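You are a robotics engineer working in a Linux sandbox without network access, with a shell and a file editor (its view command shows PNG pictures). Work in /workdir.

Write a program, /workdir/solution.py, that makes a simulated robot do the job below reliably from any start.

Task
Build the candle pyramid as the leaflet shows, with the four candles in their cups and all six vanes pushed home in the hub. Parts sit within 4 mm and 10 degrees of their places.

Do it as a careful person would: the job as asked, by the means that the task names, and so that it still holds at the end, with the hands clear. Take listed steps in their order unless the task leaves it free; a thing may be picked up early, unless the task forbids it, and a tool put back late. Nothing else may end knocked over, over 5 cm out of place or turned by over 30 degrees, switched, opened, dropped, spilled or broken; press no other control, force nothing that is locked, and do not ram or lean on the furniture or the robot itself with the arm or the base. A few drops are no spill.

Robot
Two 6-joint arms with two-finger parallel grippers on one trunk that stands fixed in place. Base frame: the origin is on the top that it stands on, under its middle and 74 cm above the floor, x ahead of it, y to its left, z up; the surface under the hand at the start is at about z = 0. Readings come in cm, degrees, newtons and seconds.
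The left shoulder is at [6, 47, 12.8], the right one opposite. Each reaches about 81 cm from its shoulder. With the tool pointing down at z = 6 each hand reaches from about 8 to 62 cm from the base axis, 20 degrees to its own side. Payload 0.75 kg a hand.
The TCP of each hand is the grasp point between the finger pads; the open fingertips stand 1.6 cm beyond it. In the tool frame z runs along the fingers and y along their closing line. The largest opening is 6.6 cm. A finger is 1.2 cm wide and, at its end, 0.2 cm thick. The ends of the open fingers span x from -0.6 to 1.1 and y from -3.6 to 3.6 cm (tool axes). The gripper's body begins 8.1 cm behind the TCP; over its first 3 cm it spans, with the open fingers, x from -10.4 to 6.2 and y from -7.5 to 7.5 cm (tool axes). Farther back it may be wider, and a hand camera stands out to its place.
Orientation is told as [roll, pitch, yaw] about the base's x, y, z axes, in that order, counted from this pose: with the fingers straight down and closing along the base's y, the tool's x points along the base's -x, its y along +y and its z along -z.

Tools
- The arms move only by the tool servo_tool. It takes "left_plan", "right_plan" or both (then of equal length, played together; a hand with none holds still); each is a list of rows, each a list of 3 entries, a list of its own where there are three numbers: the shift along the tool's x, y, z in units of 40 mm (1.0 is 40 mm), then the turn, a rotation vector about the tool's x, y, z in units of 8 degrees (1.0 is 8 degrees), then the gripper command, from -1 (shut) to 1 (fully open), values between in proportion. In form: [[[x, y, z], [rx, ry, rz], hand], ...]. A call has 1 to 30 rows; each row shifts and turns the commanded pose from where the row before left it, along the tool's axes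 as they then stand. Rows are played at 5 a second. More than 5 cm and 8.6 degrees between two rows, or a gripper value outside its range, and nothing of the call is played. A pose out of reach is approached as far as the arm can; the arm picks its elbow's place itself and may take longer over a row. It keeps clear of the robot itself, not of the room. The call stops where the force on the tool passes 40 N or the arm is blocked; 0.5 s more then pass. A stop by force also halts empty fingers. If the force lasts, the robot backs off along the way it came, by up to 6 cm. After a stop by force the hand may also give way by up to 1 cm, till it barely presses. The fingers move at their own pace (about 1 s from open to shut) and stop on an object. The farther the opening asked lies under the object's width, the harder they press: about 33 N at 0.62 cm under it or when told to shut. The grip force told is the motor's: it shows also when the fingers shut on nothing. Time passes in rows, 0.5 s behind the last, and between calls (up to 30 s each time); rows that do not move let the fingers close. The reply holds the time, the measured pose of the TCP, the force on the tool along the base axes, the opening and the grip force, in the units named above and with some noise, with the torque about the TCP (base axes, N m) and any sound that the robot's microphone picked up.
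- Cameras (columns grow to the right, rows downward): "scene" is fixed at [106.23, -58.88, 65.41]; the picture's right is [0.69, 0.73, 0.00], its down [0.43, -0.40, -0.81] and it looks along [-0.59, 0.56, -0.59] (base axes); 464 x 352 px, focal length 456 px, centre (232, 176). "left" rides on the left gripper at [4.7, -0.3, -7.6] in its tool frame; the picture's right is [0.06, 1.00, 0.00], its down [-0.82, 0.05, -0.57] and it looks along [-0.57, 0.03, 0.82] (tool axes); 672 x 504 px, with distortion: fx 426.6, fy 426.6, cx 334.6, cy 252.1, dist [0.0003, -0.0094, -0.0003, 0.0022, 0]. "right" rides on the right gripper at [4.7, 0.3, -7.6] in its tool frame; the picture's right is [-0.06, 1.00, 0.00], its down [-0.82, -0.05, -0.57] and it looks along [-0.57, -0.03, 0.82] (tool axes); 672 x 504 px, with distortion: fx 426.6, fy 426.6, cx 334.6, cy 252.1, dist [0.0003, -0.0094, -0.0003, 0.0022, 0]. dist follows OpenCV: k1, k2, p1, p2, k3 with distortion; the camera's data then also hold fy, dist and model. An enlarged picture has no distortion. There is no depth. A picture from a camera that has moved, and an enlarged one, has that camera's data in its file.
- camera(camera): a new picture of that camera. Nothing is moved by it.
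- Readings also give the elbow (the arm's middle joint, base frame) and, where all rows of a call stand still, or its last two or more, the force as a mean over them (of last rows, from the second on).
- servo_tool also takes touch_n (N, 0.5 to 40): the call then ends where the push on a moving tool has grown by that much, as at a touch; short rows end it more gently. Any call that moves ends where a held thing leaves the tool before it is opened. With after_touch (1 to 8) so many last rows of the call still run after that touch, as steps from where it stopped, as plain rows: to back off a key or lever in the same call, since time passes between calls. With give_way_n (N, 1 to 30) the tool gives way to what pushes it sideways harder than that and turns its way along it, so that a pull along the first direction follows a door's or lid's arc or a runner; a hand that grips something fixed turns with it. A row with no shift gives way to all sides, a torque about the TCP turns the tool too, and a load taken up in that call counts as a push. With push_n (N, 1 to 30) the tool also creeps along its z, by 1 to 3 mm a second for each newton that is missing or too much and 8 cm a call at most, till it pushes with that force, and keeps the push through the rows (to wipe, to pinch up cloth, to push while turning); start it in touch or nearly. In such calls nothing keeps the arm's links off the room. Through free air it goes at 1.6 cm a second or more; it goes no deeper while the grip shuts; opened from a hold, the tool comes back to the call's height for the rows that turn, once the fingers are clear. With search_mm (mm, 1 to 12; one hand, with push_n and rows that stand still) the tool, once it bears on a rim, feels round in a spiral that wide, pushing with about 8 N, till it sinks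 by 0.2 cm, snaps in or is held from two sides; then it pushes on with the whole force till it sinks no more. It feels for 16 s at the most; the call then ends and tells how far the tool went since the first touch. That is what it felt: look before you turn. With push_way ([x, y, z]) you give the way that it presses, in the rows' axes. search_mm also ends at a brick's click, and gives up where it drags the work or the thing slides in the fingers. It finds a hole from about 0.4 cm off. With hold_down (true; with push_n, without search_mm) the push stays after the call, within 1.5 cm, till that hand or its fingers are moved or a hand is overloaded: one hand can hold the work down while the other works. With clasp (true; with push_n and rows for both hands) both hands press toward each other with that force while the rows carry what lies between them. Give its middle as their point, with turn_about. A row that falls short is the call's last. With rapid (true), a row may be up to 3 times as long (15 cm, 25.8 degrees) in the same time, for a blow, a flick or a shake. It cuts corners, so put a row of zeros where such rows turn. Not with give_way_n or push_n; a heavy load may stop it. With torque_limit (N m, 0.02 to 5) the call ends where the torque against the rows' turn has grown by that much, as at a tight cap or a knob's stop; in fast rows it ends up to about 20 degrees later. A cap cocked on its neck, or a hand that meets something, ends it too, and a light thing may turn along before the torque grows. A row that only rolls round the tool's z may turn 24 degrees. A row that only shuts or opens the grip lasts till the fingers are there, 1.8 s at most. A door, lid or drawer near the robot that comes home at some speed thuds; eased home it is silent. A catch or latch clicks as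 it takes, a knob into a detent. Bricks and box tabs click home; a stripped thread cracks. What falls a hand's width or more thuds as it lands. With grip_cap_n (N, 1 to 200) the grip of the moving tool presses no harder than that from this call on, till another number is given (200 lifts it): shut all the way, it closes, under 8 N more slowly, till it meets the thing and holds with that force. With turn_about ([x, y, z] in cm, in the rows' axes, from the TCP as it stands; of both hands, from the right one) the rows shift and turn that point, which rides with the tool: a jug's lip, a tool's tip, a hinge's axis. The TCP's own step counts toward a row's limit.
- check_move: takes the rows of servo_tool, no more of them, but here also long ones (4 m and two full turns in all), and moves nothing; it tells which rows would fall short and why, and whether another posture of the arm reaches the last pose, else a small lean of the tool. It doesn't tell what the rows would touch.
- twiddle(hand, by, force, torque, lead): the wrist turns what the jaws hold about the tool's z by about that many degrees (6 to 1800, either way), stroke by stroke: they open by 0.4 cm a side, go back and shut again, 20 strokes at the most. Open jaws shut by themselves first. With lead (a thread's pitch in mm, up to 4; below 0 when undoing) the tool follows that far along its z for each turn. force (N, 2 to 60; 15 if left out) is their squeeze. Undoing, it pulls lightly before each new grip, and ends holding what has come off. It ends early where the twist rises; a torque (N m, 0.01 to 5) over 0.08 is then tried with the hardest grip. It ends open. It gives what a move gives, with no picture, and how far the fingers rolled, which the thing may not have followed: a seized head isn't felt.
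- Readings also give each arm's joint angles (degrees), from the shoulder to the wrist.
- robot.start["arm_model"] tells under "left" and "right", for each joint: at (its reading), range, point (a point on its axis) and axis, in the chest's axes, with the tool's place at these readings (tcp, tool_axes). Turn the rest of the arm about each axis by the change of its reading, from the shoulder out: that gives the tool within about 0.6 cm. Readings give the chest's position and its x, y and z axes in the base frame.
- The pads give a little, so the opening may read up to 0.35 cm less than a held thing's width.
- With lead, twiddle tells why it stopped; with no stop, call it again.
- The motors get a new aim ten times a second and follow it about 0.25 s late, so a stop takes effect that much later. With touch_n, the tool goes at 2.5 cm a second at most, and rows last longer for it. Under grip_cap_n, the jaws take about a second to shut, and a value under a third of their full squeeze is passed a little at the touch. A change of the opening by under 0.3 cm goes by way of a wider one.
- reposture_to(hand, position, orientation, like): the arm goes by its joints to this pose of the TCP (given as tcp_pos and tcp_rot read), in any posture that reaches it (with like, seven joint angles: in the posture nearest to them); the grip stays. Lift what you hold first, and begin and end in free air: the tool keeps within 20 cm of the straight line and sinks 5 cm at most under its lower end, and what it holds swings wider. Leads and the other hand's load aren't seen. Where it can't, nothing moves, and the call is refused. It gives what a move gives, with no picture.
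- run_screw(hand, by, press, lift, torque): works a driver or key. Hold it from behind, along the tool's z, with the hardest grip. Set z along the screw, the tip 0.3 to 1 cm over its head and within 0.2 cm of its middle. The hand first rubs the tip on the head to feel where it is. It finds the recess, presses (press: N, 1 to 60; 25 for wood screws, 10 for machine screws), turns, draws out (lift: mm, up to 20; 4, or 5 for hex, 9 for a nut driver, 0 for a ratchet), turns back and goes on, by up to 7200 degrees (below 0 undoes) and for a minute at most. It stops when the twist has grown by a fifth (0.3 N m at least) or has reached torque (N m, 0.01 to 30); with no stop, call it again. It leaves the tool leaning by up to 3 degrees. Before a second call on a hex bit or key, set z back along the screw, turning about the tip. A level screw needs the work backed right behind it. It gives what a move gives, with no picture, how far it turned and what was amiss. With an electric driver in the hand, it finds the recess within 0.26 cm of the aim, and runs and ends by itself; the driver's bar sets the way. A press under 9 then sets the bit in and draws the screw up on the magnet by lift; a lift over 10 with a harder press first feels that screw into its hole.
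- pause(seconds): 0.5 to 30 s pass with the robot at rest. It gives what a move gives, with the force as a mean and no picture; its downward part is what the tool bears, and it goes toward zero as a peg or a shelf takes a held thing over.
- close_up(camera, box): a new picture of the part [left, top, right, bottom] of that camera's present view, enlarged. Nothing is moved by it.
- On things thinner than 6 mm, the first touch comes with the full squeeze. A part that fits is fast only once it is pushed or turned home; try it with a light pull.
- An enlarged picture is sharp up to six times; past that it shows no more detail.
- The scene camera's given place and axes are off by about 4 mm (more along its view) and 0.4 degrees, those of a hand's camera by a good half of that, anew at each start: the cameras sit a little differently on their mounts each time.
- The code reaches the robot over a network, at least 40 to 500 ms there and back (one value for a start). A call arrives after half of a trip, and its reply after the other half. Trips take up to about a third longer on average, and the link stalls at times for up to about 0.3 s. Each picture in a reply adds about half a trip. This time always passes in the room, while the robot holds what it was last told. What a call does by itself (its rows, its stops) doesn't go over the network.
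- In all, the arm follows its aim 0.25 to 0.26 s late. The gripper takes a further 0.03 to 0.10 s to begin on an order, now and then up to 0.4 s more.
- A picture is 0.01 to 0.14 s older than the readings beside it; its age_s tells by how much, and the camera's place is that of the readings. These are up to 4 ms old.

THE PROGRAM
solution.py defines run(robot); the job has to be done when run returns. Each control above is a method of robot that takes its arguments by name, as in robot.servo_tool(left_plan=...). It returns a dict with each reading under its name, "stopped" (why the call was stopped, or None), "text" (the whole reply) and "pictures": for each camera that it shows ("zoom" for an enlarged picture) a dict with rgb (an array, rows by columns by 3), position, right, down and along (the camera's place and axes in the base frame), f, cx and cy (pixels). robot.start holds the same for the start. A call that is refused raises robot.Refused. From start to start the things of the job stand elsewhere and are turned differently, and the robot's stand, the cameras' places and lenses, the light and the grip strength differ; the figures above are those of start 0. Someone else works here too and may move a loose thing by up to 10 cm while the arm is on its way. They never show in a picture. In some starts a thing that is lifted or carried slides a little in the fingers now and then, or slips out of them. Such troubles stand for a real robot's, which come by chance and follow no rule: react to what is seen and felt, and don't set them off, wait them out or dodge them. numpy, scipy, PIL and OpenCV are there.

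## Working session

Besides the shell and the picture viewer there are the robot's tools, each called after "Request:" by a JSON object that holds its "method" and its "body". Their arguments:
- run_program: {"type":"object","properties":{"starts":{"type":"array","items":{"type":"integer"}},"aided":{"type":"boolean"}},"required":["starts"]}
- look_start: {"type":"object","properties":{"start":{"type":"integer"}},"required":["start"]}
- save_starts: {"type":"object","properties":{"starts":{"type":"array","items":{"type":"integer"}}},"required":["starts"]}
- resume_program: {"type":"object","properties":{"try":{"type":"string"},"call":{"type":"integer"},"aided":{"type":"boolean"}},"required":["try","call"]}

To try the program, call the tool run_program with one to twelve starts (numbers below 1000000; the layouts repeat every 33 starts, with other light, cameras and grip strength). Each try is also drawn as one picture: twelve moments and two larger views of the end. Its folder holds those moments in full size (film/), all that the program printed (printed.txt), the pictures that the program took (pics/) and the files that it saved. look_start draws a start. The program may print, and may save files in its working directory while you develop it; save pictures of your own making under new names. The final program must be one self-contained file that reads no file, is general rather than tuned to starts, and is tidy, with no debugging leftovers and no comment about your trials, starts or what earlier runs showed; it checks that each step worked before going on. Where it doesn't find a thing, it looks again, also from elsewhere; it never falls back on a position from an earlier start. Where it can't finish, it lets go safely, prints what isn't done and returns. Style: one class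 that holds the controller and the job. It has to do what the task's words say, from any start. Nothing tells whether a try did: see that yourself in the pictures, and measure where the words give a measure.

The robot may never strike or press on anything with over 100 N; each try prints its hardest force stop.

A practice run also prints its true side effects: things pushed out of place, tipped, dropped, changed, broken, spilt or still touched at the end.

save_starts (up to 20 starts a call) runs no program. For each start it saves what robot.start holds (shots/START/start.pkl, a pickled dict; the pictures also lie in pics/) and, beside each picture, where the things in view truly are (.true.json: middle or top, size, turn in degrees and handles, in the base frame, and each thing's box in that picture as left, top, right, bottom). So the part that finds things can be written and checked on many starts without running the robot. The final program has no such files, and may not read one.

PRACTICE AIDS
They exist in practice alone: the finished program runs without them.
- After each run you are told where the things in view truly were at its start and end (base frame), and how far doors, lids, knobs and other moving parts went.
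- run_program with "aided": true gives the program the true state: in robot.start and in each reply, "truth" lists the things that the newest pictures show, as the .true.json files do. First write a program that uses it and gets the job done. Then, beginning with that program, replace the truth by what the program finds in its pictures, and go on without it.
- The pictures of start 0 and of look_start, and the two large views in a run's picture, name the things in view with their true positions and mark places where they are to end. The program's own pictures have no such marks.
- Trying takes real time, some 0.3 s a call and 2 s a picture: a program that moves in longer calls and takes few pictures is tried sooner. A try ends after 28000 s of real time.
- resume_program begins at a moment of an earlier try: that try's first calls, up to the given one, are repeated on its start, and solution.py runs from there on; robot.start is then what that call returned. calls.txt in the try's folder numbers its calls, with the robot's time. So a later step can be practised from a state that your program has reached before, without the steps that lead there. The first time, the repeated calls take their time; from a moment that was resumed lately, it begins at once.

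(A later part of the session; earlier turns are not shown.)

```bash
cd /workdir; sed -n 1,233p runs/026_start0/log.txt | cut -c1-190
```

```text
[0 0s] start
[16 14s] candle adopt False 0.83
[16 14s] candle adopt False 0.82
[16 14s] hub adopt False 0.82
[17 14s] group (0.63, np.float64(1.2))
[17 14s]   look left f427 hand+.93/z2.6/s1.0 yoke+.94/z2.7/s.9 vane+.94/z1.5/s.9 vane+.93/z1.6/s.9 vane+.66>.94/z2.0/s.9 vane+.45>.90/z2.2/s.4 vane+.50>.87/z2.5/s.9
[19 39s] group (0.78, np.float64(1.3))
[19 39s]   look left f427 hand+.94/z1.3/s1.0 foot+.92/z2.5/s.7 turn+.69>.83/z2.2/s.5 post+.39>.84/z2.8/s.7 post+.55>.82/z2.3/s.7 yoke+.88/z1.7/s.9 shaf+.84/z1.3/s1.0 hub?.62/z2.6/s.2 vane+.9
[20 39s] group (0.71, np.float64(1.2))
[20 39s]   look right f427 hand+.97/z1.4/s1.0 foot?.84/z.6/s.0 turn+.90/z1.0/s.5 post+.95/z.7/s.9 post+.94/z.6/s.8 yoke+.93/z1.0/s.4 shaf+.57>>.89/z1.2/s.9 cand+.82/z2.0/s.6 cand+.81/z1.3/s.
[22 46s] group (0.81, np.float64(1.5))
[22 46s]   look right f427 hand+.96/z1.1/s1.0 foot+.93/z2.0/s.7 turn+.90/z1.8/s.5 post+.93/z.7/s.9 yoke+.91/z2.3/s.9 vane+.84/z1.3/s.9 vane?.75/z.1/s.0 vane+.53>.87/z1.4/s.3 vane+.80/z2.5/s.
[22 46s] TRUTH foot d[ 0.2  -0.16  0.26] | turntable d[ 0.25 -0.2   0.23] | post d[ 0.28 -0.19  0.05] | post d[ 0.36 -0.3   0.07] | yoke d[ 0.28 -0.15  0.31] | shaft d[-0.25 -0.5  -0.11] | c
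[22 46s] STEP 0 cpu 22 real 107
[22 46s] prepare yoke 0.75 None
[22 46s] STEP 0 cpu 23 real 108
[22 46s] prepare hub 0.92 None
[22 46s] STEP 0 cpu 27 real 114
[22 46s] plan turntable right 0.16 direct
[24 58s]   look right f427 turn+.92/z1.5/s.5
[25 58s]   look scene f2185 turn+.95/z2.3/s.5
[25 58s] moved [0.05 0.27 0.  ] [0.09 0.05 0.04]
[26 60s]   home_in [ 0.06 -0.13 -0.07]
[27 63s]   home_in [ 0.07 -0.09  0.08]
[28 64s] gripped turntable 1.66 1.78 33.5
[30 66s]   look right f427 turn+.88/z.6/s.4
[32 70s]   look right f427 foot+.86/z1.5/s.3 turn+.83/z.2/s.4
[33 70s]   look scene f2592 foot+.83/z1.8/s.4 turn+.85/z.6/s.4
[33 70s]   doubt [0.04 0.04 0.03]
[34 70s]   look left f939 foot+.89/z2.2/s.5 turn+.89/z1.0/s.4
[34 70s]   doubt [0.03 0.03 0.02]
[34 70s] TRUTH foot [48.0, -2.0, 2.9] t0 d[0.03 0.01 0.21] | turntable [48.0, -1.9, 8.2] t1 d[-0.01 -0.    0.23] | 
[36 74s]   home_in [-0.05 -0.01 -0.  ]
[37 75s] peck turntable 1 [0.21 0.07] [1.9, 2.7, 1.7]
[38 75s]   look right f427 foot+.83/z1.7/s.3 turn+.87/z.2/s.4
[39 75s]   look scene f2629 foot+.83/z1.3/s.5 turn+.86/z1.4/s.4
[40 75s]   look left f976 foot+.89/z1.8/s.5 turn+.88/z1.5/s.4
[40 75s]   doubt [0.02 0.02 0.02]
[40 75s] TRUTH foot [48.0, -2.0, 2.9] t0 d[0.03 0.03 0.21] | turntable [48.0, -2.1, 5.5] t0 d[-0.01  0.07  0.23] | 
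[40 75s] seen [0.12 0.09]
[42 78s]   look right f427 foot+.85/z1.3/s.3 turn+.87/z.7/s.5
[43 78s]   look scene f2634 foot+.83/z.9/s.5 turn+.86/z1.2/s.4
[44 78s]   look left f978 foot+.87/z.8/s.5 turn+.87/z.8/s.4
[44 78s]   doubt [0.02 0.02 0.02]
[44 78s] TRUTH foot [48.0, -2.0, 2.9] t0 d[0.04 0.03 0.2 ] | turntable [48.0, -2.0, 5.4] t0 d[0.01 0.03 0.21] | 
[44 78s] in [0.01 0.01] [9.8, 9.3, 0.6]
[47 83s]   look scene f2634 turn+.93/z.1/s.5
[48 83s]   look left f976 turn+.89/z1.0/s.5
[49 83s]   look right f427 turn+.93/z1.4/s.5
[49 83s] TRUTH turntable [48.0, -2.0, 5.4] t0 d[0.01 0.02 0.23] | 
[49 83s] MISFIT tu0.1
[49 83s] STEP 1 cpu 30 real 191
[49 83s] plan post right 1.26 direct
[51 90s]   look right f427 post+.97/z.8/s.9
[52 90s]   look scene f2154 post+.89/z1.6/s.8
[52 90s] moved [-0.06  0.14 -0.07] [-0.14  0.2   0.32]
[53 93s]   home_in [-0.01  0.08  0.  ]
[54 95s]   home_in [-0.02  0.09 -0.02]
[55 96s] gripped post 1.49 1.58 32.9
[57 98s]   look right f427 post+.93/z.5/s.9
[60 107s]   look right f427 post+.77/z1.2/s.8
[61 107s]   look scene f2114 foot+.96/z.2/s.6 post+.92/z2.1/s.4
[61 107s]   doubt [0.1  0.12 0.07]
[63 111s]   look left f726 foot+.89/z.5/s.6 post+.92/z2.8/s.7
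[63 111s]   doubt [0.05 0.06 0.03]
[65 113s]   look left f722 foot+.91/z.6/s.5 post+.91/z1.6/s.8
[65 113s]   doubt [0.04 0.04 0.03]
[65 113s] TRUTH foot [48.0, -2.0, 2.9] t0 d[-0.04  0.07  0.18] | post [48.1, 4.0, 12.7] t0 d[-0.1   0.09  0.25] | 
[67 116s]   home_in [ 0.14 -0.23  0.  ]
[69 118s]   home_in [ 0.01 -0.15  0.  ]
[71 120s]   home_in [ 0.16 -0.12  0.  ]
[73 122s]   home_in [ 0.14 -0.04  0.  ]
[74 124s] peck post 1.3 [0.59 0.04] [3.1, 1.6, 2.7]
[75 124s]   look right f427 post+.79/z1.3/s.8
[76 124s]   look scene f2394 foot+.96/z.2/s.5 post+.92/z1.8/s.3
[77 124s]   look left f748 foot+.91/z.8/s.5 post+.91/z2.4/s.7
[77 124s]   doubt [0.04 0.05 0.03]
[79 128s]   look left f951 foot+.92/z.4/s.6 post+.92/z1.0/s.7
[79 128s]   doubt [0.04 0.04 0.03]
[79 128s] TRUTH foot [48.0, -2.0, 2.9] t0 d[-0.05  0.08  0.19] | post [47.9, 4.1, 10.4] t0 d[-0.07  0.13  0.22] | 
[79 128s] seen [0.48 0.08]
[81 130s]   look right f427 post+.80/z1.2/s.8
[82 130s]   look scene f2491 foot+.97/z.2/s.5 post+.90/z1.9/s.3
[83 130s]   look left f961 foot+.91/z1.5/s.6 post+.91/z1.6/s.6
[83 130s]   doubt [0.04 0.05 0.03]
[85 134s]   look left f761 foot+.93/z.7/s.6 post+.88/z1.4/s.7
[85 134s]   doubt [0.03 0.04 0.02]
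[85 134s] TRUTH foot [48.0, -2.0, 2.9] t0 d[-0.09  0.13  0.17] | post [48.0, 4.2, 10.0] t1 d[-0.09  0.15  0.14] | 
[85 134s] in [0.02 0.06] [-2.0, -2.1, 5.8]
[88 138s]   look scene f2608 post+.92/z2.0/s.6
[89 138s]   look left f757 post+.89/z2.7/s.7
[90 138s]   look right f427 post+.90/z2.1/s.9
[90 138s] TRUTH post [48.0, 4.2, 10.0] t0 d[-0.14  0.16  0.11] | 
[90 138s] MISFIT po0.2
[90 138s] STEP 2 cpu 36 real 312
[90 138s] plan post right 1.58 direct
[93 150s]   look right f427 post+.90/z1.3/s.9
[94 150s]   look scene f2080 post+.90/z.9/s.7
[94 150s] moved [ 0.13 -0.23  0.03] [-0.24 -0.36  0.04]
[95 152s]   home_in [ 0.09 -0.01  0.2 ]
[96 154s]   home_in [ 0.06 -0.12  0.02]
[97 155s] gripped post 1.49 1.58 32.4
[99 157s]   look right f427 post+.85/z.5/s.8
[102 169s]   look right f427 post+.79/z.4/s.8
[103 169s]   look scene f2060 foot+.90/z.6/s.5 post+.93/z.7/s.7
[103 169s]   doubt [0.13 0.09 0.07]
[105 173s]   look left f922 foot+.87/z.3/s.5 post+.85/z1.8/s.3
[105 173s]   doubt [0.05 0.04 0.03]
[107 176s]   look left f925 foot+.83/z.4/s.6 post+.82/z1.4/s.6
[107 176s]   doubt [0.04 0.04 0.03]
[107 176s] TRUTH foot [48.0, -2.0, 2.9] t0 d[-0.1   0.09  0.15] | post [47.9, -8.1, 12.6] t179 d[-0.1   0.13  0.16] | 
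[109 178s]   home_in [-0.23  0.05 -0.  ]
[111 180s]   home_in [-0.1 -0.  -0. ]
[112 181s] peck post 1.3 [0.69 0.03] [0.8, 1.1, 2.8]
[113 181s]   look right f427 post+.78/z.3/s.8
[114 181s]   look scene f2295 foot+.88/z.4/s.5 post+.95/z2.1/s.7
[115 181s]   look left f950 foot+.82/z.6/s.6 post+.85/z2.1/s.5
[115 181s]   doubt [0.05 0.04 0.03]
[117 186s]   look left f950 foot+.84/z.5/s.5 post?.89/z1.3/s.2
[117 186s]   doubt [0.05 0.04 0.03]
[119 189s]   look left f950 foot+.85/z.6/s.4 post?.69/z1.2/s.1
[119 189s]   doubt [0.05 0.04 0.03]
[119 189s] TRUTH foot [48.0, -2.0, 2.9] t0 d[-0.1   0.09  0.16] | post [48.0, -8.2, 10.4] t180 d[-0.13  0.07  0.11] | 
[119 189s] seen [0.38 0.11]
[121 191s]   look right f427 post+.80/z.4/s.8
[122 191s]   look scene f2401 foot+.89/z.2/s.4 post+.95/z.8/s.7
[123 191s]   look left f959 foot+.88/z.4/s.4 post?.96/z1.1/s.0
[123 191s]   doubt [0.09 0.06 0.04]
[125 196s]   look left f759 foot+.83/z.9/s.5 post+.86/z1.6/s.6
[125 196s]   doubt [0.04 0.04 0.03]
[125 196s] TRUTH foot [48.0, -2.0, 2.9] t0 d[-0.08  0.09  0.16] | post [48.0, -8.1, 10.0] t180 d[-0.07  0.03  0.12] | 
[125 196s] in [-0.01  0.04] [-1.0, -0.3, 5.8]
[128 200s]   look scene f1886 turn+.92/z.5/s.5 post+.94/z1.1/s.7 post+.94/z1.3/s.7
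[129 200s]   look left f678 turn+.93/z.8/s.5 post+.94/z1.9/s.7 post+.91/z1.7/s.7
[130 200s]   look right f427 post+.94/z2.1/s.9
[130 200s] TRUTH post [48.0, 4.2, 10.0] t0 d[-0.15  0.16  0.11] | post [48.0, -8.2, 10.0] t180 d[-0.07  0.12  0.13] | 
[130 200s] MISFIT tu0.0 po0.2 po0.0
[130 200s] STEP 3 cpu 42 real 448
[130 200s] plan yoke left 0.74 direct
[132 207s]   look left f427 yoke+.98/z.3/s.9
[133 207s]   look scene f2550 yoke+.89/z.5/s.9
[133 207s] moved [-0.01 -0.01  0.02] [-0.07 -0.05 -0.21]
[134 210s]   home_in [0.04 0.22 0.08]
[135 212s]   home_in [-0.05 -0.03  0.02]
[136 213s] gripped yoke 2.33 2.4 32.6
[138 215s]   look left f427 yoke+.87/z.4/s.9
[141 226s]   look left f427 yoke+.79>.86/z.3/s.9
[142 226s]   look scene f2440 post+.94/z2.6/s.8 post+.98/z1.7/s.8 yoke+.94/z3.8/s.7
[142 226s]   doubt [0.14 0.14 0.1 ]
[144 232s]   look right f818 post+.91/z1.9/s.6 post+.90/z1.8/s.7 yoke+.94/z3.2/s.7
[144 232s]   doubt [0.06 0.05 0.04]
[146 234s]   look right f648 post+.89/z1.3/s.7 post+.91/z1.8/s.7 yoke+.93/z2.0/s.7
[146 234s]   doubt [0.05 0.04 0.03]
[146 234s] TRUTH post [48.0, 4.2, 10.0] t0 d[-0.19  0.15  0.08] | post [48.0, -8.2, 10.0] t180 d[-0.12  0.09  0.07] | yoke [48.0, -2.0, 18.5] t0 d[-0.14  0.1   0.11] | 
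[148 237s]   home_in [0.09 0.12 0.  ]
[150 239s]   home_in [0.08 0.05 0.  ]
[151 240s] peck yoke 1.3 [0.27 0.12] [8.9, -6.5, 1.0]
[152 240s]   look left f427 yoke+.82/z.4/s.9
[153 240s]   look scene f2483 post+.90/z1.7/s.5 post+.98/z1.4/s.4 yoke+.94/z2.1/s.6
[154 240s]   look right f664 post+.81/z.7/s.6 post+.90/z1.6/s.4 yoke+.94/z1.2/s.7
[154 240s]   doubt [0.07 0.06 0.04]
[156 248s]   look right f673 yoke+.92/z1.8/s.9
[156 248s]   doubt [0.07 0.06 0.04]
[158 252s]   look right f1050 post+.88/z1.7/s.4 yoke+.91/z1.5/s.9
[158 252s]   doubt [0.07 0.06 0.04]
[160 256s]   look right f1046 post+.74/z1.5/s.3 post+.93/z.8/s.4 yoke+.88/z1.3/s.7
[160 256s]   doubt [0.06 0.06 0.04]
[162 259s]   look right f845 post+.78/z1.7/s.3 post+.94/z.7/s.4 yoke+.87/z2.0/s.7
[162 259s]   doubt [0.06 0.06 0.03]
[162 259s] TRUTH post [47.9, 4.3, 10.0] t0 d[-0.09  0.08  0.12] | post [48.0, -8.1, 10.0] t180 d[-0.1   0.03  0.09] | yoke [47.9, -1.9, 16.5] t0 d[-0.16  0.12  0.18] | 
[162 259s] seen [0.45 0.1 ]
[164 261s]   look left f427 post?.75/z.7/s1.0 post?.70/z.5/s.0 yoke+.90/z.3/s.9
[165 261s]   look scene f2483 post+.87/z1.6/s.5 post+.97/z1.5/s.4 yoke+.95/z1.8/s.6
[166 261s]   look right f840 post+.69>.77/z.9/s.3 post+.81/z2.0/s.4 yoke+.87/z2.7/s.7
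[166 261s]   doubt [0.13 0.31 0.15]
[168 270s]   look right f665 post+.90/z2.0/s.5 post+.89/z1.2/s.6 yoke+.94/z1.6/s.8
[168 270s]   doubt [0.11 0.05 0.05]
[171 279s]   look right f662 post?.81/z1.0/s.0 post?.98/z.4/s.2 yoke+.92/z1.1/s.8
[171 279s]   doubt [0.11 0.05 0.05]
[173 282s]   look right f1040 post?.55/z1.6/s.0 post+.89/z.8/s.3 yoke+.92/z1.1/s.9
[173 282s]   doubt [0.11 0.05 0.05]
[175 286s]   look right f1031 post?.55/z3.3/s.1 post+.89/z1.0/s.5 yoke+.87/z.7/s.9
[175 286s]   doubt [0.1  0.05 0.05]
[177 289s]   look right f838 post?.64/z4.0/s.1 post+.91/z.6/s.5 yoke+.88/z.9/s.9
[177 289s]   doubt [0.1  0.05 0.05]
[178 291s] TROUBLE the yoke cannot be seen well enough at its seat
[178 291s] STEP 3 cpu 50 real 694
[192 305s]   look scene f456 foot+.89/z.7/s.5 turn+.96/z.5/s.5 post+.91/z1.7/s.6 post+.90/z1.1/s.7 shaf+.90/z3.1/s.9 cand+.87/z1.3/s.8 cand+.88/z1.4/s.7 cand+.87/z1.5/s.7 cand+.83/z1.0/s.5 h
[192 305s] STEP 3 cpu 52 real 744
[195 319s]   look left f427 yoke+.83/z.3/s.9
[196 319s]   look scene f2445 post+.95/z2.2/s.8 post+.98/z1.5/s.8 yoke+.96/z2.3/s.7
[196 319s]   doubt [0.17 0.17 0.12]
[198 325s]   look right f822 post+.91/z2.5/s.6 post+.89/z1.7/s.8 yoke+.92/z.9/s.7
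[198 325s]   doubt [0.07 0.05 0.04]
[200 328s]   look right f655 post+.89/z1.6/s.7 post+.88/z1.5/s.8 yoke+.94/z.7/s.7
[200 328s]   doubt [0.06 0.04 0.03]
[200 328s] TRUTH post [48.0, 4.2, 10.0] t0 d[-0.2   0.1   0.07] | post [48.1, -8.2, 10.0] t180 d[-0.19  0.04  0.08] | yoke [48.0, -1.9, 18.8] t0 d[-0.16  0.03  0.14] | 
[202 330s]   home_in [0.04 0.08 0.  ]
[203 332s] peck yoke 1.3 [0.5  0.08] [6.7, -4.5, 2.4]
[204 332s]   look left f427 yoke+.87/z.1/s.9
[205 332s]   look scene f2480 post+.89/z1.8/s.5 post+.99/z1.6/s.4 yoke+.95/z2.0/s.7
[206 332s]   look right f669 post+.83/z.9/s.6 post+.89/z.9/s.5 yoke+.94/z1.4/s.7
[206 332s]   doubt [0.07 0.06 0.04]
[208 339s]   look right f666 yoke+.93/z1.5/s.9
[208 339s]   doubt [0.07 0.06 0.04]
[210 342s]   look right f1039 post+.91/z1.5/s.4 yoke+.91/z1.0/s.9
[210 342s]   doubt [0.07 0.06 0.04]
[212 347s]   look right f1039 post+.73/z1.4/s.3 post+.95/z1.4/s.5 yoke+.87/z1.2/s.7
[212 347s]   doubt [0.06 0.06 0.04]
[214 350s]   look right f843 post+.78/z1.2/s.3 post+.97/z1.0/s.4 yoke+.87/z1.1/s.7
[214 350s]   doubt [0.06 0.06 0.03]
[214 350s] TRUTH post [48.0, 4.2, 10.0] t0 d[-0.19  0.12  0.07] | post [48.1, -8.2, 10.0] t180 d[-0.19  0.06  0.08] | yoke [48.0, -2.0, 16.6] t0 d[-0.24  0.12  0.13] | 
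[214 350s] seen [0.54 0.1 ]
[216 352s]   look left f427 post?.75/z.5/s1.0 post?.64/z1.5/s.0 yoke+.88/z.2/s.9
[217 352s]   look scene f2486 post+.87/z1.5/s.5 post+.96/z1.2/s.4 yoke+.94/z1.6/s.6
[218 352s]   look right f838 post+.74/z2.0/s.3 post+.95/z1.2/s.3 yoke+.86/z1.3/s.7
[218 352s]   doubt [0.09 0.09 0.05]
[220 356s]   look right f1033 post+.71/z1.0/s.3 post+.87/z.5/s.4 yoke+.87/z1.0/s.7
[220 356s]   doubt [0.07 0.07 0.04]
[222 360s]   look right f841 post?.91/z.2/s.0 post?.98/z1.1/s.2 yoke+.92/z1.1/s.8
[222 360s]   doubt [0.07 0.07 0.04]
[224 363s]   look right f1033 post?.70/z.2/s.0 post+.83/z1.0/s.3 yoke+.93/z1.0/s.9
[224 363s]   doubt [0.07 0.07 0.04]
[226 368s]   look right f666 post+.88/z.8/s.2 yoke+.93/z.8/s.7
[226 368s]   doubt [0.05 0.06 0.04]
[226 368s] TRUTH post [48.0, 4.1, 10.0] t0 d[-0.17  0.17  0.1 ] | post [48.1, -8.2, 10.0] t180 d[-0.18  0.03  0.1 ] | yoke [48.0, -2.1, 16.1] t0 d[-0.19  0.08  0.16] | 
[226 368s] in [0.02 0.08] [-0.1, -0.4, 5.9]
[229 372s]   look scene f1826 turn+.92/z.6/s.5 post+.94/z1.2/s.4 post+.94/z.9/s.5 yoke+.98/z1.5/s.8
[230 372s]   look left f427 post?.78/z.8/s.1 yoke+.88/z1.0/s.9
[231 372s]   look right f776 turn+.90/z1.2/s.2 post+.89/z.8/s.2 yoke+.88/z1.3/s.9
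[231 372s] TRUTH post [48.1, -8.2, 10.0] t180 d[-0.21  0.07  0.08] | yoke [48.0, -2.1, 16.1] t0 d[-0.22  0.12  0.16] | 
[231 372s] MISFIT tu0.2 po0.1 po0.1 yo0.2
[231 372s] STEP 4 cpu 59 real 940
```

```bash
cd /workdir; cat mont.py; ls runs/026_start0/ov | sed -n '/054[89]/,/0560/p' | head -20; python3 mont.py 3 0.9 runs/026_start0/ov/0549_scene.jpg runs/026_start0/ov/0551_left.jpg runs/026_start0/ov/0553_left.jpg runs/026_start0/ov/0555_left.jpg runs/026_start0/ov/0557_left.jpg runs/026_start0/ov/0587_left.jpg
```

```text
import sys
from PIL import Image
def mont(files,out='m.png',cols=3,scale=1):
    ims=[Image.open(f) if isinstance(f,str) else Image.fromarray(f) for f in files]
    if scale!=1: ims=[i.resize((int(i.width*scale),int(i.height*scale)),Image.LANCZOS) for i in ims]
    w=max(i.width for i in ims);h=max(i.height for i in ims);cols=min(cols,len(ims))
    W=Image.new('RGB',(w*cols,h*((len(ims)+cols-1)//cols)))
    for k,i in enumerate(ims): W.paste(i,((k%cols)*w,(k//cols)*h))
    W.save(out)
if __name__=='__main__': mont(sys.argv[3:],cols=int(sys.argv[1]),scale=float(sys.argv[2]))
0548_right.jpg
0549_scene.jpg
0551_left.jpg
0553_left.jpg
0555_left.jpg
0557_left.jpg
0559_left.jpg
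0574_right.jpg
0575_scene.jpg
0577_left.jpg
0579_left.jpg
0581_left.jpg
0585_right.jpg
0586_scene.jpg
0587_left.jpg
0589_left.jpg
0591_left.jpg
0593_left.jpg
0595_left.jpg
0597_left.jpg
```

View /workdir/m.png

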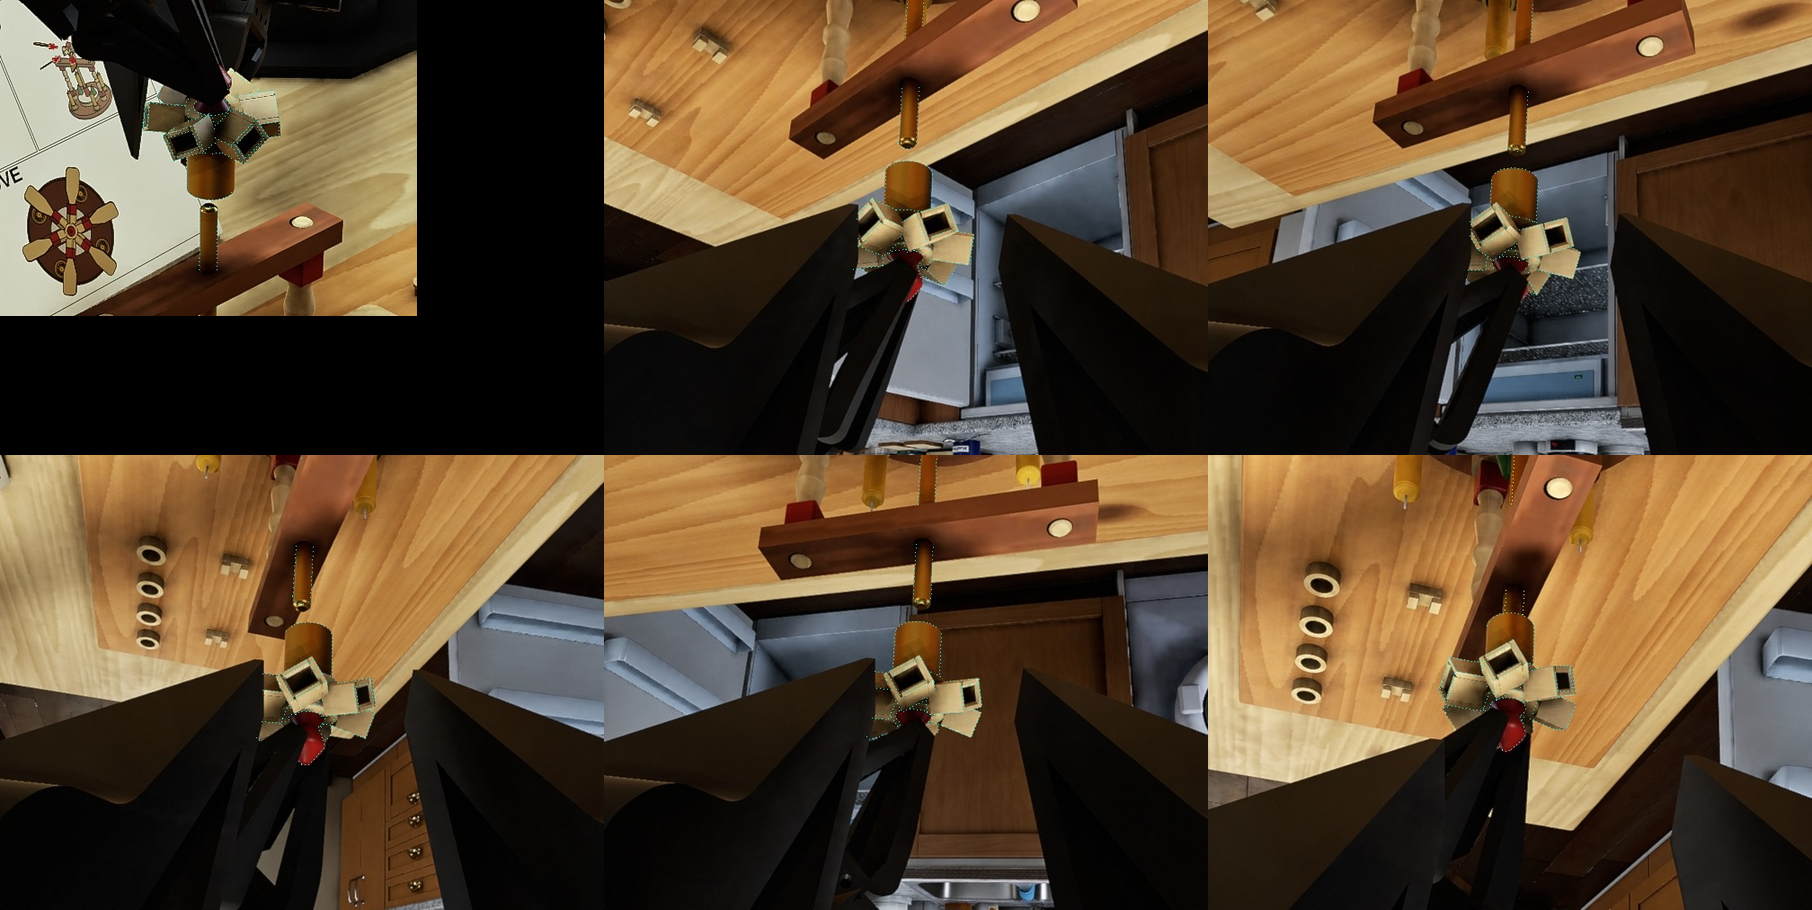

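```bash
cd /workdir; for s in 2 3 7 19; do echo == $s; grep "TROUBLE\|plan \|prepare.*(\|LOST\|TEXT\|CRASH\|review" runs/026_start$s/log.txt | cut -c1-170 | awk '/plan hub/{c++} c<2'; done
```

```text
== 2
[22 41s] prepare yoke None ('left', np.float64(5.8), 'left', np.float64(0.4))
[39 76s] plan turntable right 2.64 direct
[73 115s] plan post right 3.72 direct
[115 174s] plan post right 2.7 direct
[164 243s] plan yoke left 0.4 direct
[176 263s] LOST yoke [63.91 14.38  4.88]
[176 263s] TROUBLE the yoke slipped out of the fingers
[177 264s] TEXT servo_tool stopped in row 1 (left hand): the held thing left the tool; the commanded pose is now the measured one stopped in row 1 (left hand): the held t
[177 264s] TROUBLE a move was stopped: stopped in row 1 (left hand): the held thing left the tool; the commanded pose is now the measured one
[204 281s] plan yoke left 0.77 direct
[249 354s] plan shaft right 2.57 direct
[294 431s] TROUBLE the shaft cannot be seen well enough at its seat
[323 479s] TROUBLE the shaft cannot be seen well enough at its seat
[348 512s] plan shaft right 4.06 direct
[371 553s] TROUBLE the shaft cannot be seen well enough at its seat
[395 588s] plan shaft right 2.5 direct
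[401 598s] plan shaft right 3.47 direct
[424 643s] TROUBLE the shaft cannot be seen well enough at its seat
[453 692s] TROUBLE the shaft cannot be seen well enough at its seat
[478 727s] plan shaft right 3.41 direct
[481 742s] plan shaft right 1.83 direct
[493 761s] TROUBLE the shaft does not lie in the fingers as it should
== 3
[23 48s] prepare yoke None ('right', np.float64(3.0), 'right', np.float64(0.6))
[40 77s] plan turntable right 0.2 direct
[72 118s] plan post right 1.31 direct
[109 166s] plan post right 1.76 direct
[146 214s] plan yoke right 0.48 direct
[189 284s] plan shaft right 2.07 direct
[254 379s] plan candle right 0.11 relay
[277 428s] plan candle left 0.19 direct
[320 505s] plan candle right 0.32 direct
[367 585s] plan candle right 4.12 direct
[405 652s] plan candle right 0.3 direct
[452 731s] TROUBLE the candle cannot be seen well enough at its seat
[471 754s] LOST vane [44.86  8.2   2.09]
[522 822s] plan vane left 0.63 direct
[522 822s] plan hub right 0.9 direct
[525 834s] plan vane left 0.63 direct
== 7
[20 52s] plan turntable right 0.16 direct
[50 100s] plan post right 1.8 direct
[97 166s] plan post right 2.1 direct
[133 226s] plan yoke left 7.08 direct
[181 323s] plan shaft right 1.09 direct
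[184 332s] plan shaft right 2.76 direct
[208 394s] TROUBLE the shaft cannot be seen well enough at its seat
[293 534s] plan candle left 4.03 direct
[342 634s] plan candle right 1.41 direct
[390 723s] plan candle right 1.63 direct
[437 814s] plan candle right 0.33 direct
[461 876s] TROUBLE the candle cannot be seen well enough at its seat
[488 935s] TROUBLE the candle cannot be seen well enough at its seat
[511 975s] plan candle left 0.13 direct
[552 1046s] plan vane left 0.08 direct
[552 1046s] plan hub right 1.09 direct
[560 1071s] LOST hub [ 44.31 -11.42   7.38]
[560 1071s] TROUBLE the hub slipped out of the fingers
[561 1072s] TEXT servo_tool stopped in row 1 (right hand): the held thing left the tool; the commanded pose is now the measured one stopped in row 1 (right hand): the hel
[561 1072s] TROUBLE a move was stopped: stopped in row 1 (right hand): the held thing left the tool; the commanded pose is now the measured one
[590 1112s] plan vane left 0.08 direct
== 19
[23 62s] plan turntable right 0.64 direct
[53 125s] plan post right 1.98 direct
[95 205s] plan post right 2.24 direct
[133 262s] TROUBLE no hand can bring the yoke to its seat
[147 283s] plan yoke right 13.46 relay
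[154 316s] plan yoke right 8.61 relay
[175 360s] plan yoke left 4.45 direct
[233 446s] plan shaft right 1.51 direct
[288 525s] plan candle right 0.0 relay
[309 577s] plan candle left 3.41 direct
[356 660s] plan candle right 0.0 relay
[373 707s] plan candle left 0.32 direct
[419 782s] plan candle right 0.24 direct
[453 833s] plan candle right 0.33 direct
[489 886s] plan vane left 1.33 direct
[489 886s] plan hub right 0.92 direct
[524 959s] TROUBLE the hub cannot be seen well enough at its seat
[563 1017s] TROUBLE the hub cannot be seen well enough at its seat
[586 1049s] plan vane left 1.32 direct
```

```bash
cd /workdir; awk '/^\[16[4-9] |^\[17[0-9] |^\[19[0-9] |^\[20[0-4] /' runs/026_start2/log.txt | cut -c1-260; echo; awk '/^\[(249|2[5-9][0-9]) /' runs/026_start2/log.txt | cut -c1-200; echo; awk '/^\[4[89][0-9] /' runs/026_start2/log.txt | cut -c1-200; cat runs/026_start2/printed.txt
```

```text
[164 243s]   look right f427 post+.87/z2.6/s.9
[164 243s] TRUTH post [56.8, 7.0, 10.0] t180 d[0.09 0.22 0.02] | post [44.5, 8.1, 10.0] t180 d[ 0.08  0.14 -0.02] | 
[164 243s] MISFIT tu0.3 po0.2 po0.3
[164 243s] STEP 3 cpu 56 real 540
[164 243s] plan yoke left 0.4 direct
[167 253s]   look left f427 yoke+.84/z.6/s.9
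[168 253s]   look scene f2304 yoke+.82/z.9/s.8
[168 253s] moved [0.05 0.   0.01] [-0.26  0.26  0.15]
[169 255s]   home_in [-0.01 -0.07  0.  ]
[170 257s]   home_in [ 0.21 -0.09  0.04]
[172 259s]   home_in [0.   0.05 0.33]
[174 261s]   home_in [0.05 0.02 0.17]
[175 262s] gripped yoke 2.34 2.4 33.2
[176 263s] LOST yoke [63.91 14.38  4.88]
[176 263s] TROUBLE the yoke slipped out of the fingers
[176 263s] STEP 3 cpu 58 real 564
[177 264s] TEXT servo_tool stopped in row 1 (left hand): the held thing left the tool; the commanded pose is now the measured one stopped in row 1 (left hand): the held thing left the tool; the commanded pose is now the measured one
[177 264s] TROUBLE a move was stopped: stopped in row 1 (left hand): the held thing left the tool; the commanded pose is now the measured one
[177 264s] STEP 3 cpu 58 real 565
[193 281s]   look scene f384 foot+.89/z.3/s.5 turn+.90/z.6/s.5 post+.93/z.6/s.6 post+.94/z1.3/s.6 shaf+.74>.86/z1.7/s.9 cand+.90/z1.0/s.7 cand+.90/z1.4/s.7 cand+.88/z.5/s.6 cand+.85/z.7/s.6 hub+.83/z.4/s.5 vane+.91/z.8/s.9 vane+.94/z1.5/s.9 vane+.90/z1.1/s.9 v
[204 281s] yoke adopt True 0.98
[204 281s] STEP 3 cpu 64 real 605
[204 281s] plan yoke left 0.77 direct

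[249 354s]   look right f850 turn+.75/z1.4/s.7 post+.89/z.9/s.5 post+.94/z1.4/s.5 yoke+.85/z1.9/s.9
[249 354s] TRUTH post [44.5, 8.0, 10.0] t180 d[-0.02  0.3  -0.15] | yoke [50.7, 7.5, 16.1] t0 d[ 0.03  0.24 -0.05] | 
[249 354s] MISFIT tu0.2 po0.1 po0.3 yo0.3
[249 354s] STEP 4 cpu 74 real 784
[249 354s] plan shaft right 2.57 direct
[251 363s]   look right f427 shaf+.82/z1.7/s.8
[252 363s]   look scene f2043 shaf+.98/z3.0/s.4
[252 363s] moved [-0.05  0.05  0.3 ] [-1.71 -1.25  0.89]
[253 365s]   home_in [0.46 0.19 0.34]
[255 367s]   home_in [-0.12 -0.1  -0.16]
[256 369s]   home_in [-0.03 -0.19 -0.14]
[258 371s]   home_in [-0.01 -0.06 -0.01]
[259 372s] gripped shaft 0.64 0.8 33.1
[261 374s]   look right f427 shaf+.67/z1.4/s1.0
[266 392s]   look right f427 yoke-.63/z1.6/s.3 shaf+.68/z1.5/s1.0
[267 392s]   look scene f1563 yoke+.89/z1.7/s.8 shaf+.34>.92/z.8/s.5
[267 392s]   doubt [0.17 0.23 0.15]
[269 398s]   look left f748 yoke+.93/z2.6/s.9 shaf+.90/z1.3/s.9
[269 398s]   doubt [0.09 0.07 0.04]
[271 400s]   look left f427 yoke+.86/z2.1/s.9 shaf+.88/z1.3/s1.0
[271 400s]   doubt [0.09 0.06 0.03]
[273 403s]   look left f427 yoke+.90/z1.2/s.8 shaf+.92/z.8/s.9
[273 403s]   doubt [0.09 0.05 0.03]
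[275 408s]   look left f557 yoke+.94/z1.6/s.9 shaf+.78/z1.3/s1.0
[275 408s]   doubt [0.08 0.04 0.02]
[277 410s]   look left f749 yoke+.94/z1.1/s.9 shaf+.77/z.8/s1.0
[277 410s]   doubt [0.08 0.04 0.02]
[277 410s] TRUTH yoke [50.7, 7.5, 16.1] t0 d[ 0.09  0.16 -0.01] | shaft [50.5, 6.9, 26.5] t173 d[0.   0.22 0.11] | 
[279 412s]   home_in [-0.03  0.1   0.  ]
[280 413s] peck shaft 13.7 [12.91  0.15] [11.1, 10.3, 0.8]
[281 413s]   look right f427 yoke?.61/z.5/s.2 shaf+.92/z1.2/s.9
[282 413s]   look scene f1762 yoke+.90/z2.0/s.8 shaf+.90/z3.2/s.6
[283 413s]   look left f804 yoke+.91/z1.8/s.9 shaf+.78>.87/z2.6/s.9
[283 413s]   doubt [0.15 0.38 0.05]
[285 417s]   look left f638 yoke+.86/z2.1/s.9 shaf+.17>.91/z1.5/s.9
[285 417s]   doubt [0.14 0.25 0.06]
[287 420s]   look left f824 yoke+.85/z1.8/s.9 shaf+.82>.91/z1.3/s.9
[287 420s]   doubt [0.24 0.22 0.08]
[289 422s]   look left f815 yoke+.83/z1.9/s.9 shaf+.83>.94/z.8/s.8
[289 422s]   doubt [0.27 0.25 0.08]
[291 425s]   look left f785 yoke+.83/z.7/s.8 shaf+.75>.83/z.4/s.8
[291 425s]   doubt [0.39 0.22 0.08]
[293 430s]   look left f621 yoke+.88/z1.3/s.9 shaf+.77>.85/z2.1/s.9
[293 430s]   doubt [0.13 0.31 0.08]
[294 431s] TROUBLE the shaft cannot be seen well enough at its seat
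[294 431s] STEP 4 cpu 82 real 933

[480 742s]   look right f427 shaf+.65/z4.4/s1.0
[481 742s]   look scene f2304 shaf-.30/z1.4/s1.0
[481 742s] moved [-0.03  0.34 -0.29] [-3.39  8.48 -5.45]
[481 742s] STEP 4 cpu 134 real 1474
[481 742s] plan shaft right 1.83 direct
[483 749s]   look right f427 shaf+.69/z1.6/s1.0
[484 749s]   look scene f2307 shaf-.27/z.5/s1.0
[484 749s] moved [ 0.02 -0.13 -0.21] [-2.6   1.53 -0.17]
[485 751s]   home_in [ 0.08  0.03 -0.01]
[486 753s]   home_in [ 0.09 -0.06  0.01]
[487 754s] gripped shaft 0.67 0.8 33.0
[489 756s]   look right f427 shaf-.60/z1.3/s1.0
[490 756s]   look scene f2307 shaf-.49/z3.9/s.9
[493 761s] TROUBLE the shaft does not lie in the fingers as it should
[493 761s] STEP 4 cpu 139 real 1504
Not done: yoke, shaft, candle, candle, candle, candle, hub, vane, vane, vane, vane, vane, vane. Last trouble: the shaft does not lie in the fingers as it should.
```

```bash
cd /workdir; cat src/f_plan.py
```

```text
    # ------------------------------------------------------------ planning

    def postures(self, arm, T):
        """The joint readings at which the hand truly has this pose, or each of these."""
        return joint_angles(arm.shoulder, inverse(arm.base.local) @ T @ inverse(arm.hand.local)) - arm.offsets

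    def hand_pose(self, arm, q):
        return arm.base.local @ tool_pose(arm.shoulder, q + arm.offsets) @ arm.hand.local

    def obstacles(self, without=(), extra=()):
        """The boxes round the table and all that is known, but for some bodies or arms."""
        return boxes([(TABLE_MODEL, self.place(self.board)), *self.solids(without), *extra])

    def spaces(self, arm, q, gap, bounds):
        """How far from the boxes the hand's points are in a posture; the links' space counts as the palm's."""
        frames = joint_frames(arm.shoulder, q + arm.offsets)
        points = carry(arm.base.local @ frames[-1] @ arm.hand.local, hand_points(gap))
        fingers = 2 * len(FINGER_POINTS)
        spaces = np.r_[distances(bounds, points[:fingers], 3), distances(bounds, points[fingers:], 3.5)]
        links = np.concatenate([carry(frames[1], UPPER_ARM_POINTS), carry(frames[3], FOREARM_POINTS)])
        spaces[-1] = min(spaces[-1], distances(bounds, carry(arm.base.local, links), 8).min() - LINK_RADIUS)
        return spaces

    def clearance(self, arm, q, gap, bounds, load=None):
        """The least room to spare round an arm in a posture; load gives points of a thing in its hand."""
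        room = (self.spaces(arm, q, gap, bounds) - HAND_ROOM).min()
        return room if load is None else min(room, distances(bounds, carry(self.hand_pose(arm, q), load), 3).min())

    def route(self, arm, goal):
        """A few postures that lead to the goal on straight lines in the joints, clear of everything and, away
        from both ends, above whatever may lie on the board. None if there are none."""
        bounds, gap = self.obstacles([arm, arm.held]), max(arm.gap, arm.opening)
        load = arm.held and carry(arm.held.local, outline_points(arm.held.model))
        lows = np.concatenate([hand_points(gap)[::7], load if arm.held else np.zeros((1, 3))])
        hands = [self.hand_pose(arm, q) for q in (arm.q, goal)]
        ends = [carry(hand, lows) for hand in hands]
        rooms = [self.clearance(arm, q, gap, bounds, load) for q in (arm.q, goal)]

        def allowed(q, care):
            points = carry(self.hand_pose(arm, q), lows)
            aways = [norm((points - end)[:, :2], axis=1).max() for end in ends]
            height = min(9.5, *(end[:, 2].min() - .5 + .45 * care * max(away - 3, 0) for end, away in zip(ends, aways)))
            room = min(1.8 * care, *(min(r - .1, .7 * care * r) + .15 * care * away for r, away in zip(rooms, aways)))
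            return points[:, 2].min() > height and self.clearance(arm, q, gap, bounds, load) > room

        def free(a, b, care):
            count = int(travel(b - a) / 2) + 1
            return all(allowed(a + (b - a) * k / count, care) for k in sorted(range(1, count + 1), key=lambda k: k % 5))

        seeds = [arm.q, goal, (arm.q + goal) / 2]
        raised = [shift(z=up) @ hand @ shift(z=-back) for hand in hands for up, back in ((5, 0), (11, 0), (3, 6))]
        nodes = seeds[:2] + [np.clip(q + lift, JOINT_LOW, JOINT_HIGH) for q in seeds for lift in LIFTS]
        nodes += [q for q in self.postures(arm, np.array(raised)) if np.isfinite(strain(q))]
        for care in (1, 1, .7, .45):
            queue, paths = [(0., 0., 0, 0)], {}
            while queue:
                _, length, node, before = heapq.heappop(queue)
                if node in paths or (node and not free(nodes[before], nodes[node], care)):
                    continue
                paths[node] = paths.get(before, []) + [nodes[node]]
                if node == 1:
                    return paths[1][1:]
                for k, q in enumerate(nodes):
                    longer = length + travel(q - nodes[node]) + 6
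                    heapq.heappush(queue, (longer + travel(goal - q), longer, k, node))
            LOG('route is hard', arm.name, care, np.array(rooms), len(paths))
            strays = self.random.normal((0, -12, 10, 0, 5, 0), (10, 12, 15, 15, 15, 20), (6, 3, 6))
            nodes += list(np.clip(seeds + strays, JOINT_LOW, JOINT_HIGH).reshape(-1, 6))
        return None

    def station(self, body, parent, places, ways, costs=0., without=(), extra=()):
        """Where a part may be taken or left: its possible poses in a parent's axes, with their costs and the
        ways (base frame) along which it leaves or arrives."""
        return Record(body=body, places=places, poses=self.place(parent) @ places, seats=None, options={},
                      ways=np.broadcast_to(ways, (len(places), 3)), costs=np.broadcast_to(costs, len(places)),
                      bounds=self.obstacles([body, *self.arms, *without], extra))

    def roughly_clear(self, hands, bounds):
        """Which of many hand poses are worth a closer check."""
        clear = np.ones(len(hands), bool)
        for *middle, radius in HAND_BALLS[::-1]:
            points = hands[clear, :3, :3] @ middle + hands[clear, :3, 3]
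            clear[clear] = distances(bounds, points, radius + .1) > radius if len(points) else False
        return clear

    def options(self, arm, station, tools):
        """The costs of having the hand at each tool pose of a part at each pose of a station, room aside."""
        if (arm, id(tools)) not in station.options:
            wrists = (tools @ (0, 0, -HAND_LENGTH, 1)) @ station.poses[:, :3].transpose(0, 2, 1)
            near = (norm(wrists - arm.shoulder, axis=2) < 62) & (wrists[..., 2] > 4)
            ks, gs = np.nonzero(near)
            hands = station.poses[ks] @ tools[gs]
            keep = np.isfinite(strain(self.postures(arm, hands)))
            keep[keep] = self.roughly_clear(hands[keep], station.bounds)
            stops = hands[keep], hands[keep] @ shift(z=-BACK_OFF), hands[keep]
            stops[2][:, :3, 3] += station.ways[ks[keep]]
            postures = np.array([self.postures(arm, T) for T in stops])
            strains, smooth = strain(postures), np.abs(postures - postures[0]).max((0, 2), initial=0) < 65
            costs = np.full(near.shape, np.inf)
            costs[ks[keep], gs[keep]] = np.where(smooth, (strains.max(0) + strains[0]) / 2, np.inf)
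            station.options[arm, id(tools)] = Record(costs=costs + station.costs[:, None], checked=set(), tools=tools)
        return station.options[arm, id(tools)]

    def cramp(self, arm, station, k, grips, grip, hand):
        """The cost of what little room a hand has that comes to a part at one pose of a station and goes its way."""
        T, way = station.poses[k], station.ways[k]
        own, ease, gap = boxes([(station.body.model, T)]), np.inf, grips.gaps[grip]
        for back in (0, 1.2, 2.6, BACK_OFF):
            U = hand @ shift(z=-back)
            ease = min(ease, 2 * (distances(own, carry(U, hand_points(gap)), 2) / HAND_ROOM).min())
            if ease < grips.least:
                return np.inf
            ease = min(ease, (self.spaces(arm, self.postures(arm, U), gap, station.bounds) / HAND_ROOM).min())
        for part in np.linspace(1, 0, int(norm(way) / 2) + 2, endpoint=False):
            if ease < grips.least:
                return np.inf
            q = self.postures(arm, shift(*way * part) @ hand)
            ease = min(ease, (self.spaces(arm, q, grips.widths[grip], station.bounds) / HAND_ROOM).min())
        turned = hand @ inverse(grips.held[grip])
        if norm(turned - T) > .01:
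            points = carry(turned, outline_points(station.body.model))
            points[:, 2] = np.maximum(points[:, 2], BOARD_TOP + .6)
            ease = min(ease, distances(station.bounds, points).min() * 8)
        return 4 * max(1 - ease / 4.5, 0) ** 2 if ease >= grips.least else np.inf

    def easiest(self, arm, station, grips, tools, grip, limit):
        """The cheapest of a station's poses for a grip, with its cost; the room is checked only as far as needed."""
        options = self.options(arm, station, tools)
        costs = options.costs[:, grip]
        while True:
            k = costs.argmin()
            if costs[k] >= limit or (k, grip) in options.checked:
                return k, costs[k]
            costs[k] += self.cramp(arm, station, k, grips, grip, station.poses[k] @ tools[grip])
            options.checked.add((k, grip))

    def plan_carry(self, start, goal, limit=np.inf):
        """The best way for one hand to bring a part from one station to another, if one costs less than limit."""
        grips, plan = start.body.kind.grips, None
        for arm in self.arms:
            takes = self.options(arm, start, grips.poses).costs.min(0) + grips.costs
            if takes.min() >= limit:
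                continue
            puts = self.options(arm, goal, grips.held).costs.min(0) + np.where(grips.seats | (not goal.seats), 0, np.inf)
            for grip in np.argsort(takes + puts):
                if takes[grip] + puts[grip] >= limit:
                    break
                i, take = self.easiest(arm, start, grips, grips.poses, grip, limit - puts[grip] - grips.costs[grip])
                take += grips.costs[grip]
                if take + puts[grip] < limit:
                    k, put = self.easiest(arm, goal, grips, grips.held, grip, limit - take)
                    if take + put < limit:
                        limit = take + put
                        plan = Record(arm=arm, start=start, first=i, goal=goal, last=k, grip=grip, cost=limit)
        return plan

    def rests(self, body, extra=()):
        """Stations on the board where a part can be put down for the time being, those for both hands first."""
        sort = body.kind
        bounds = boxes([(other.model, self.relative(other, self.board)) for other in self.parts + [self.stand]
                        if other.known and other is not body])
        found = []
        for x in np.arange(-13, 12, 4):
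            for y in np.arange(-32, 33, 4):
                spot = carry(self.place(self.board), (x, y, 0))
                far = max(norm(spot - arm.shoulder) for arm in self.arms)
                for yaw in np.arange(0, sort.period if sort is VANE else min(sort.period, 180), 30):
                    R = turn(EZ, yaw) @ sort.rests[0]
                    T = pose(R, (x, y, BOARD_TOP + ((sort.model.middle - sort.model.corners) @ R[2]).max()) - R @ sort.model.middle)
                    points = carry(T, outline_points(sort.model))
                    room = distances(bounds, points).min()
                    if room > 1.8 and (np.abs(points[:, :2]) < (15.5, 39)).all() and (points[:, 1] > -17).all():
                        found.append((max(far - 66, 0) + 1.5 * (5 - room), len(found), T))
        for *_, T in sorted(found)[:150]:
            yield self.station(body, self.board, T @ sort.alike, (0, 0, 3), extra=extra)

    def plan_relay(self, start, goal, limit, extra=()):
        """The move that brings a part to a place with a better grip for its goal, if both moves cost less than limit."""
        plan = None
        for count, rest in enumerate(self.rests(start.body, extra)):
            if limit < 1.5 or count > np.interp(limit, (3, 5, 10), (4, 25, 150)):
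                break
            second = self.plan_carry(rest, goal, limit)
            first = second and self.plan_carry(start, rest, limit - second.cost)
            if first:
                plan, plan.then, limit = first, second, first.cost + second.cost - .3
        return plan
```

```bash
cd /workdir; d=runs/026_start2/ov; python3 mont.py 4 0.75 $d/0251_right.jpg $d/0261_right.jpg $d/0266_right.jpg $d/0267_scene.jpg $d/0275_left.jpg $d/0283_left.jpg $d/0285_left.jpg $d/0287_left.jpg $d/0291_left.jpg $d/0480_right.jpg $d/0484_scene.jpg $d/0489_right.jpg
```

```text
(no output)
```

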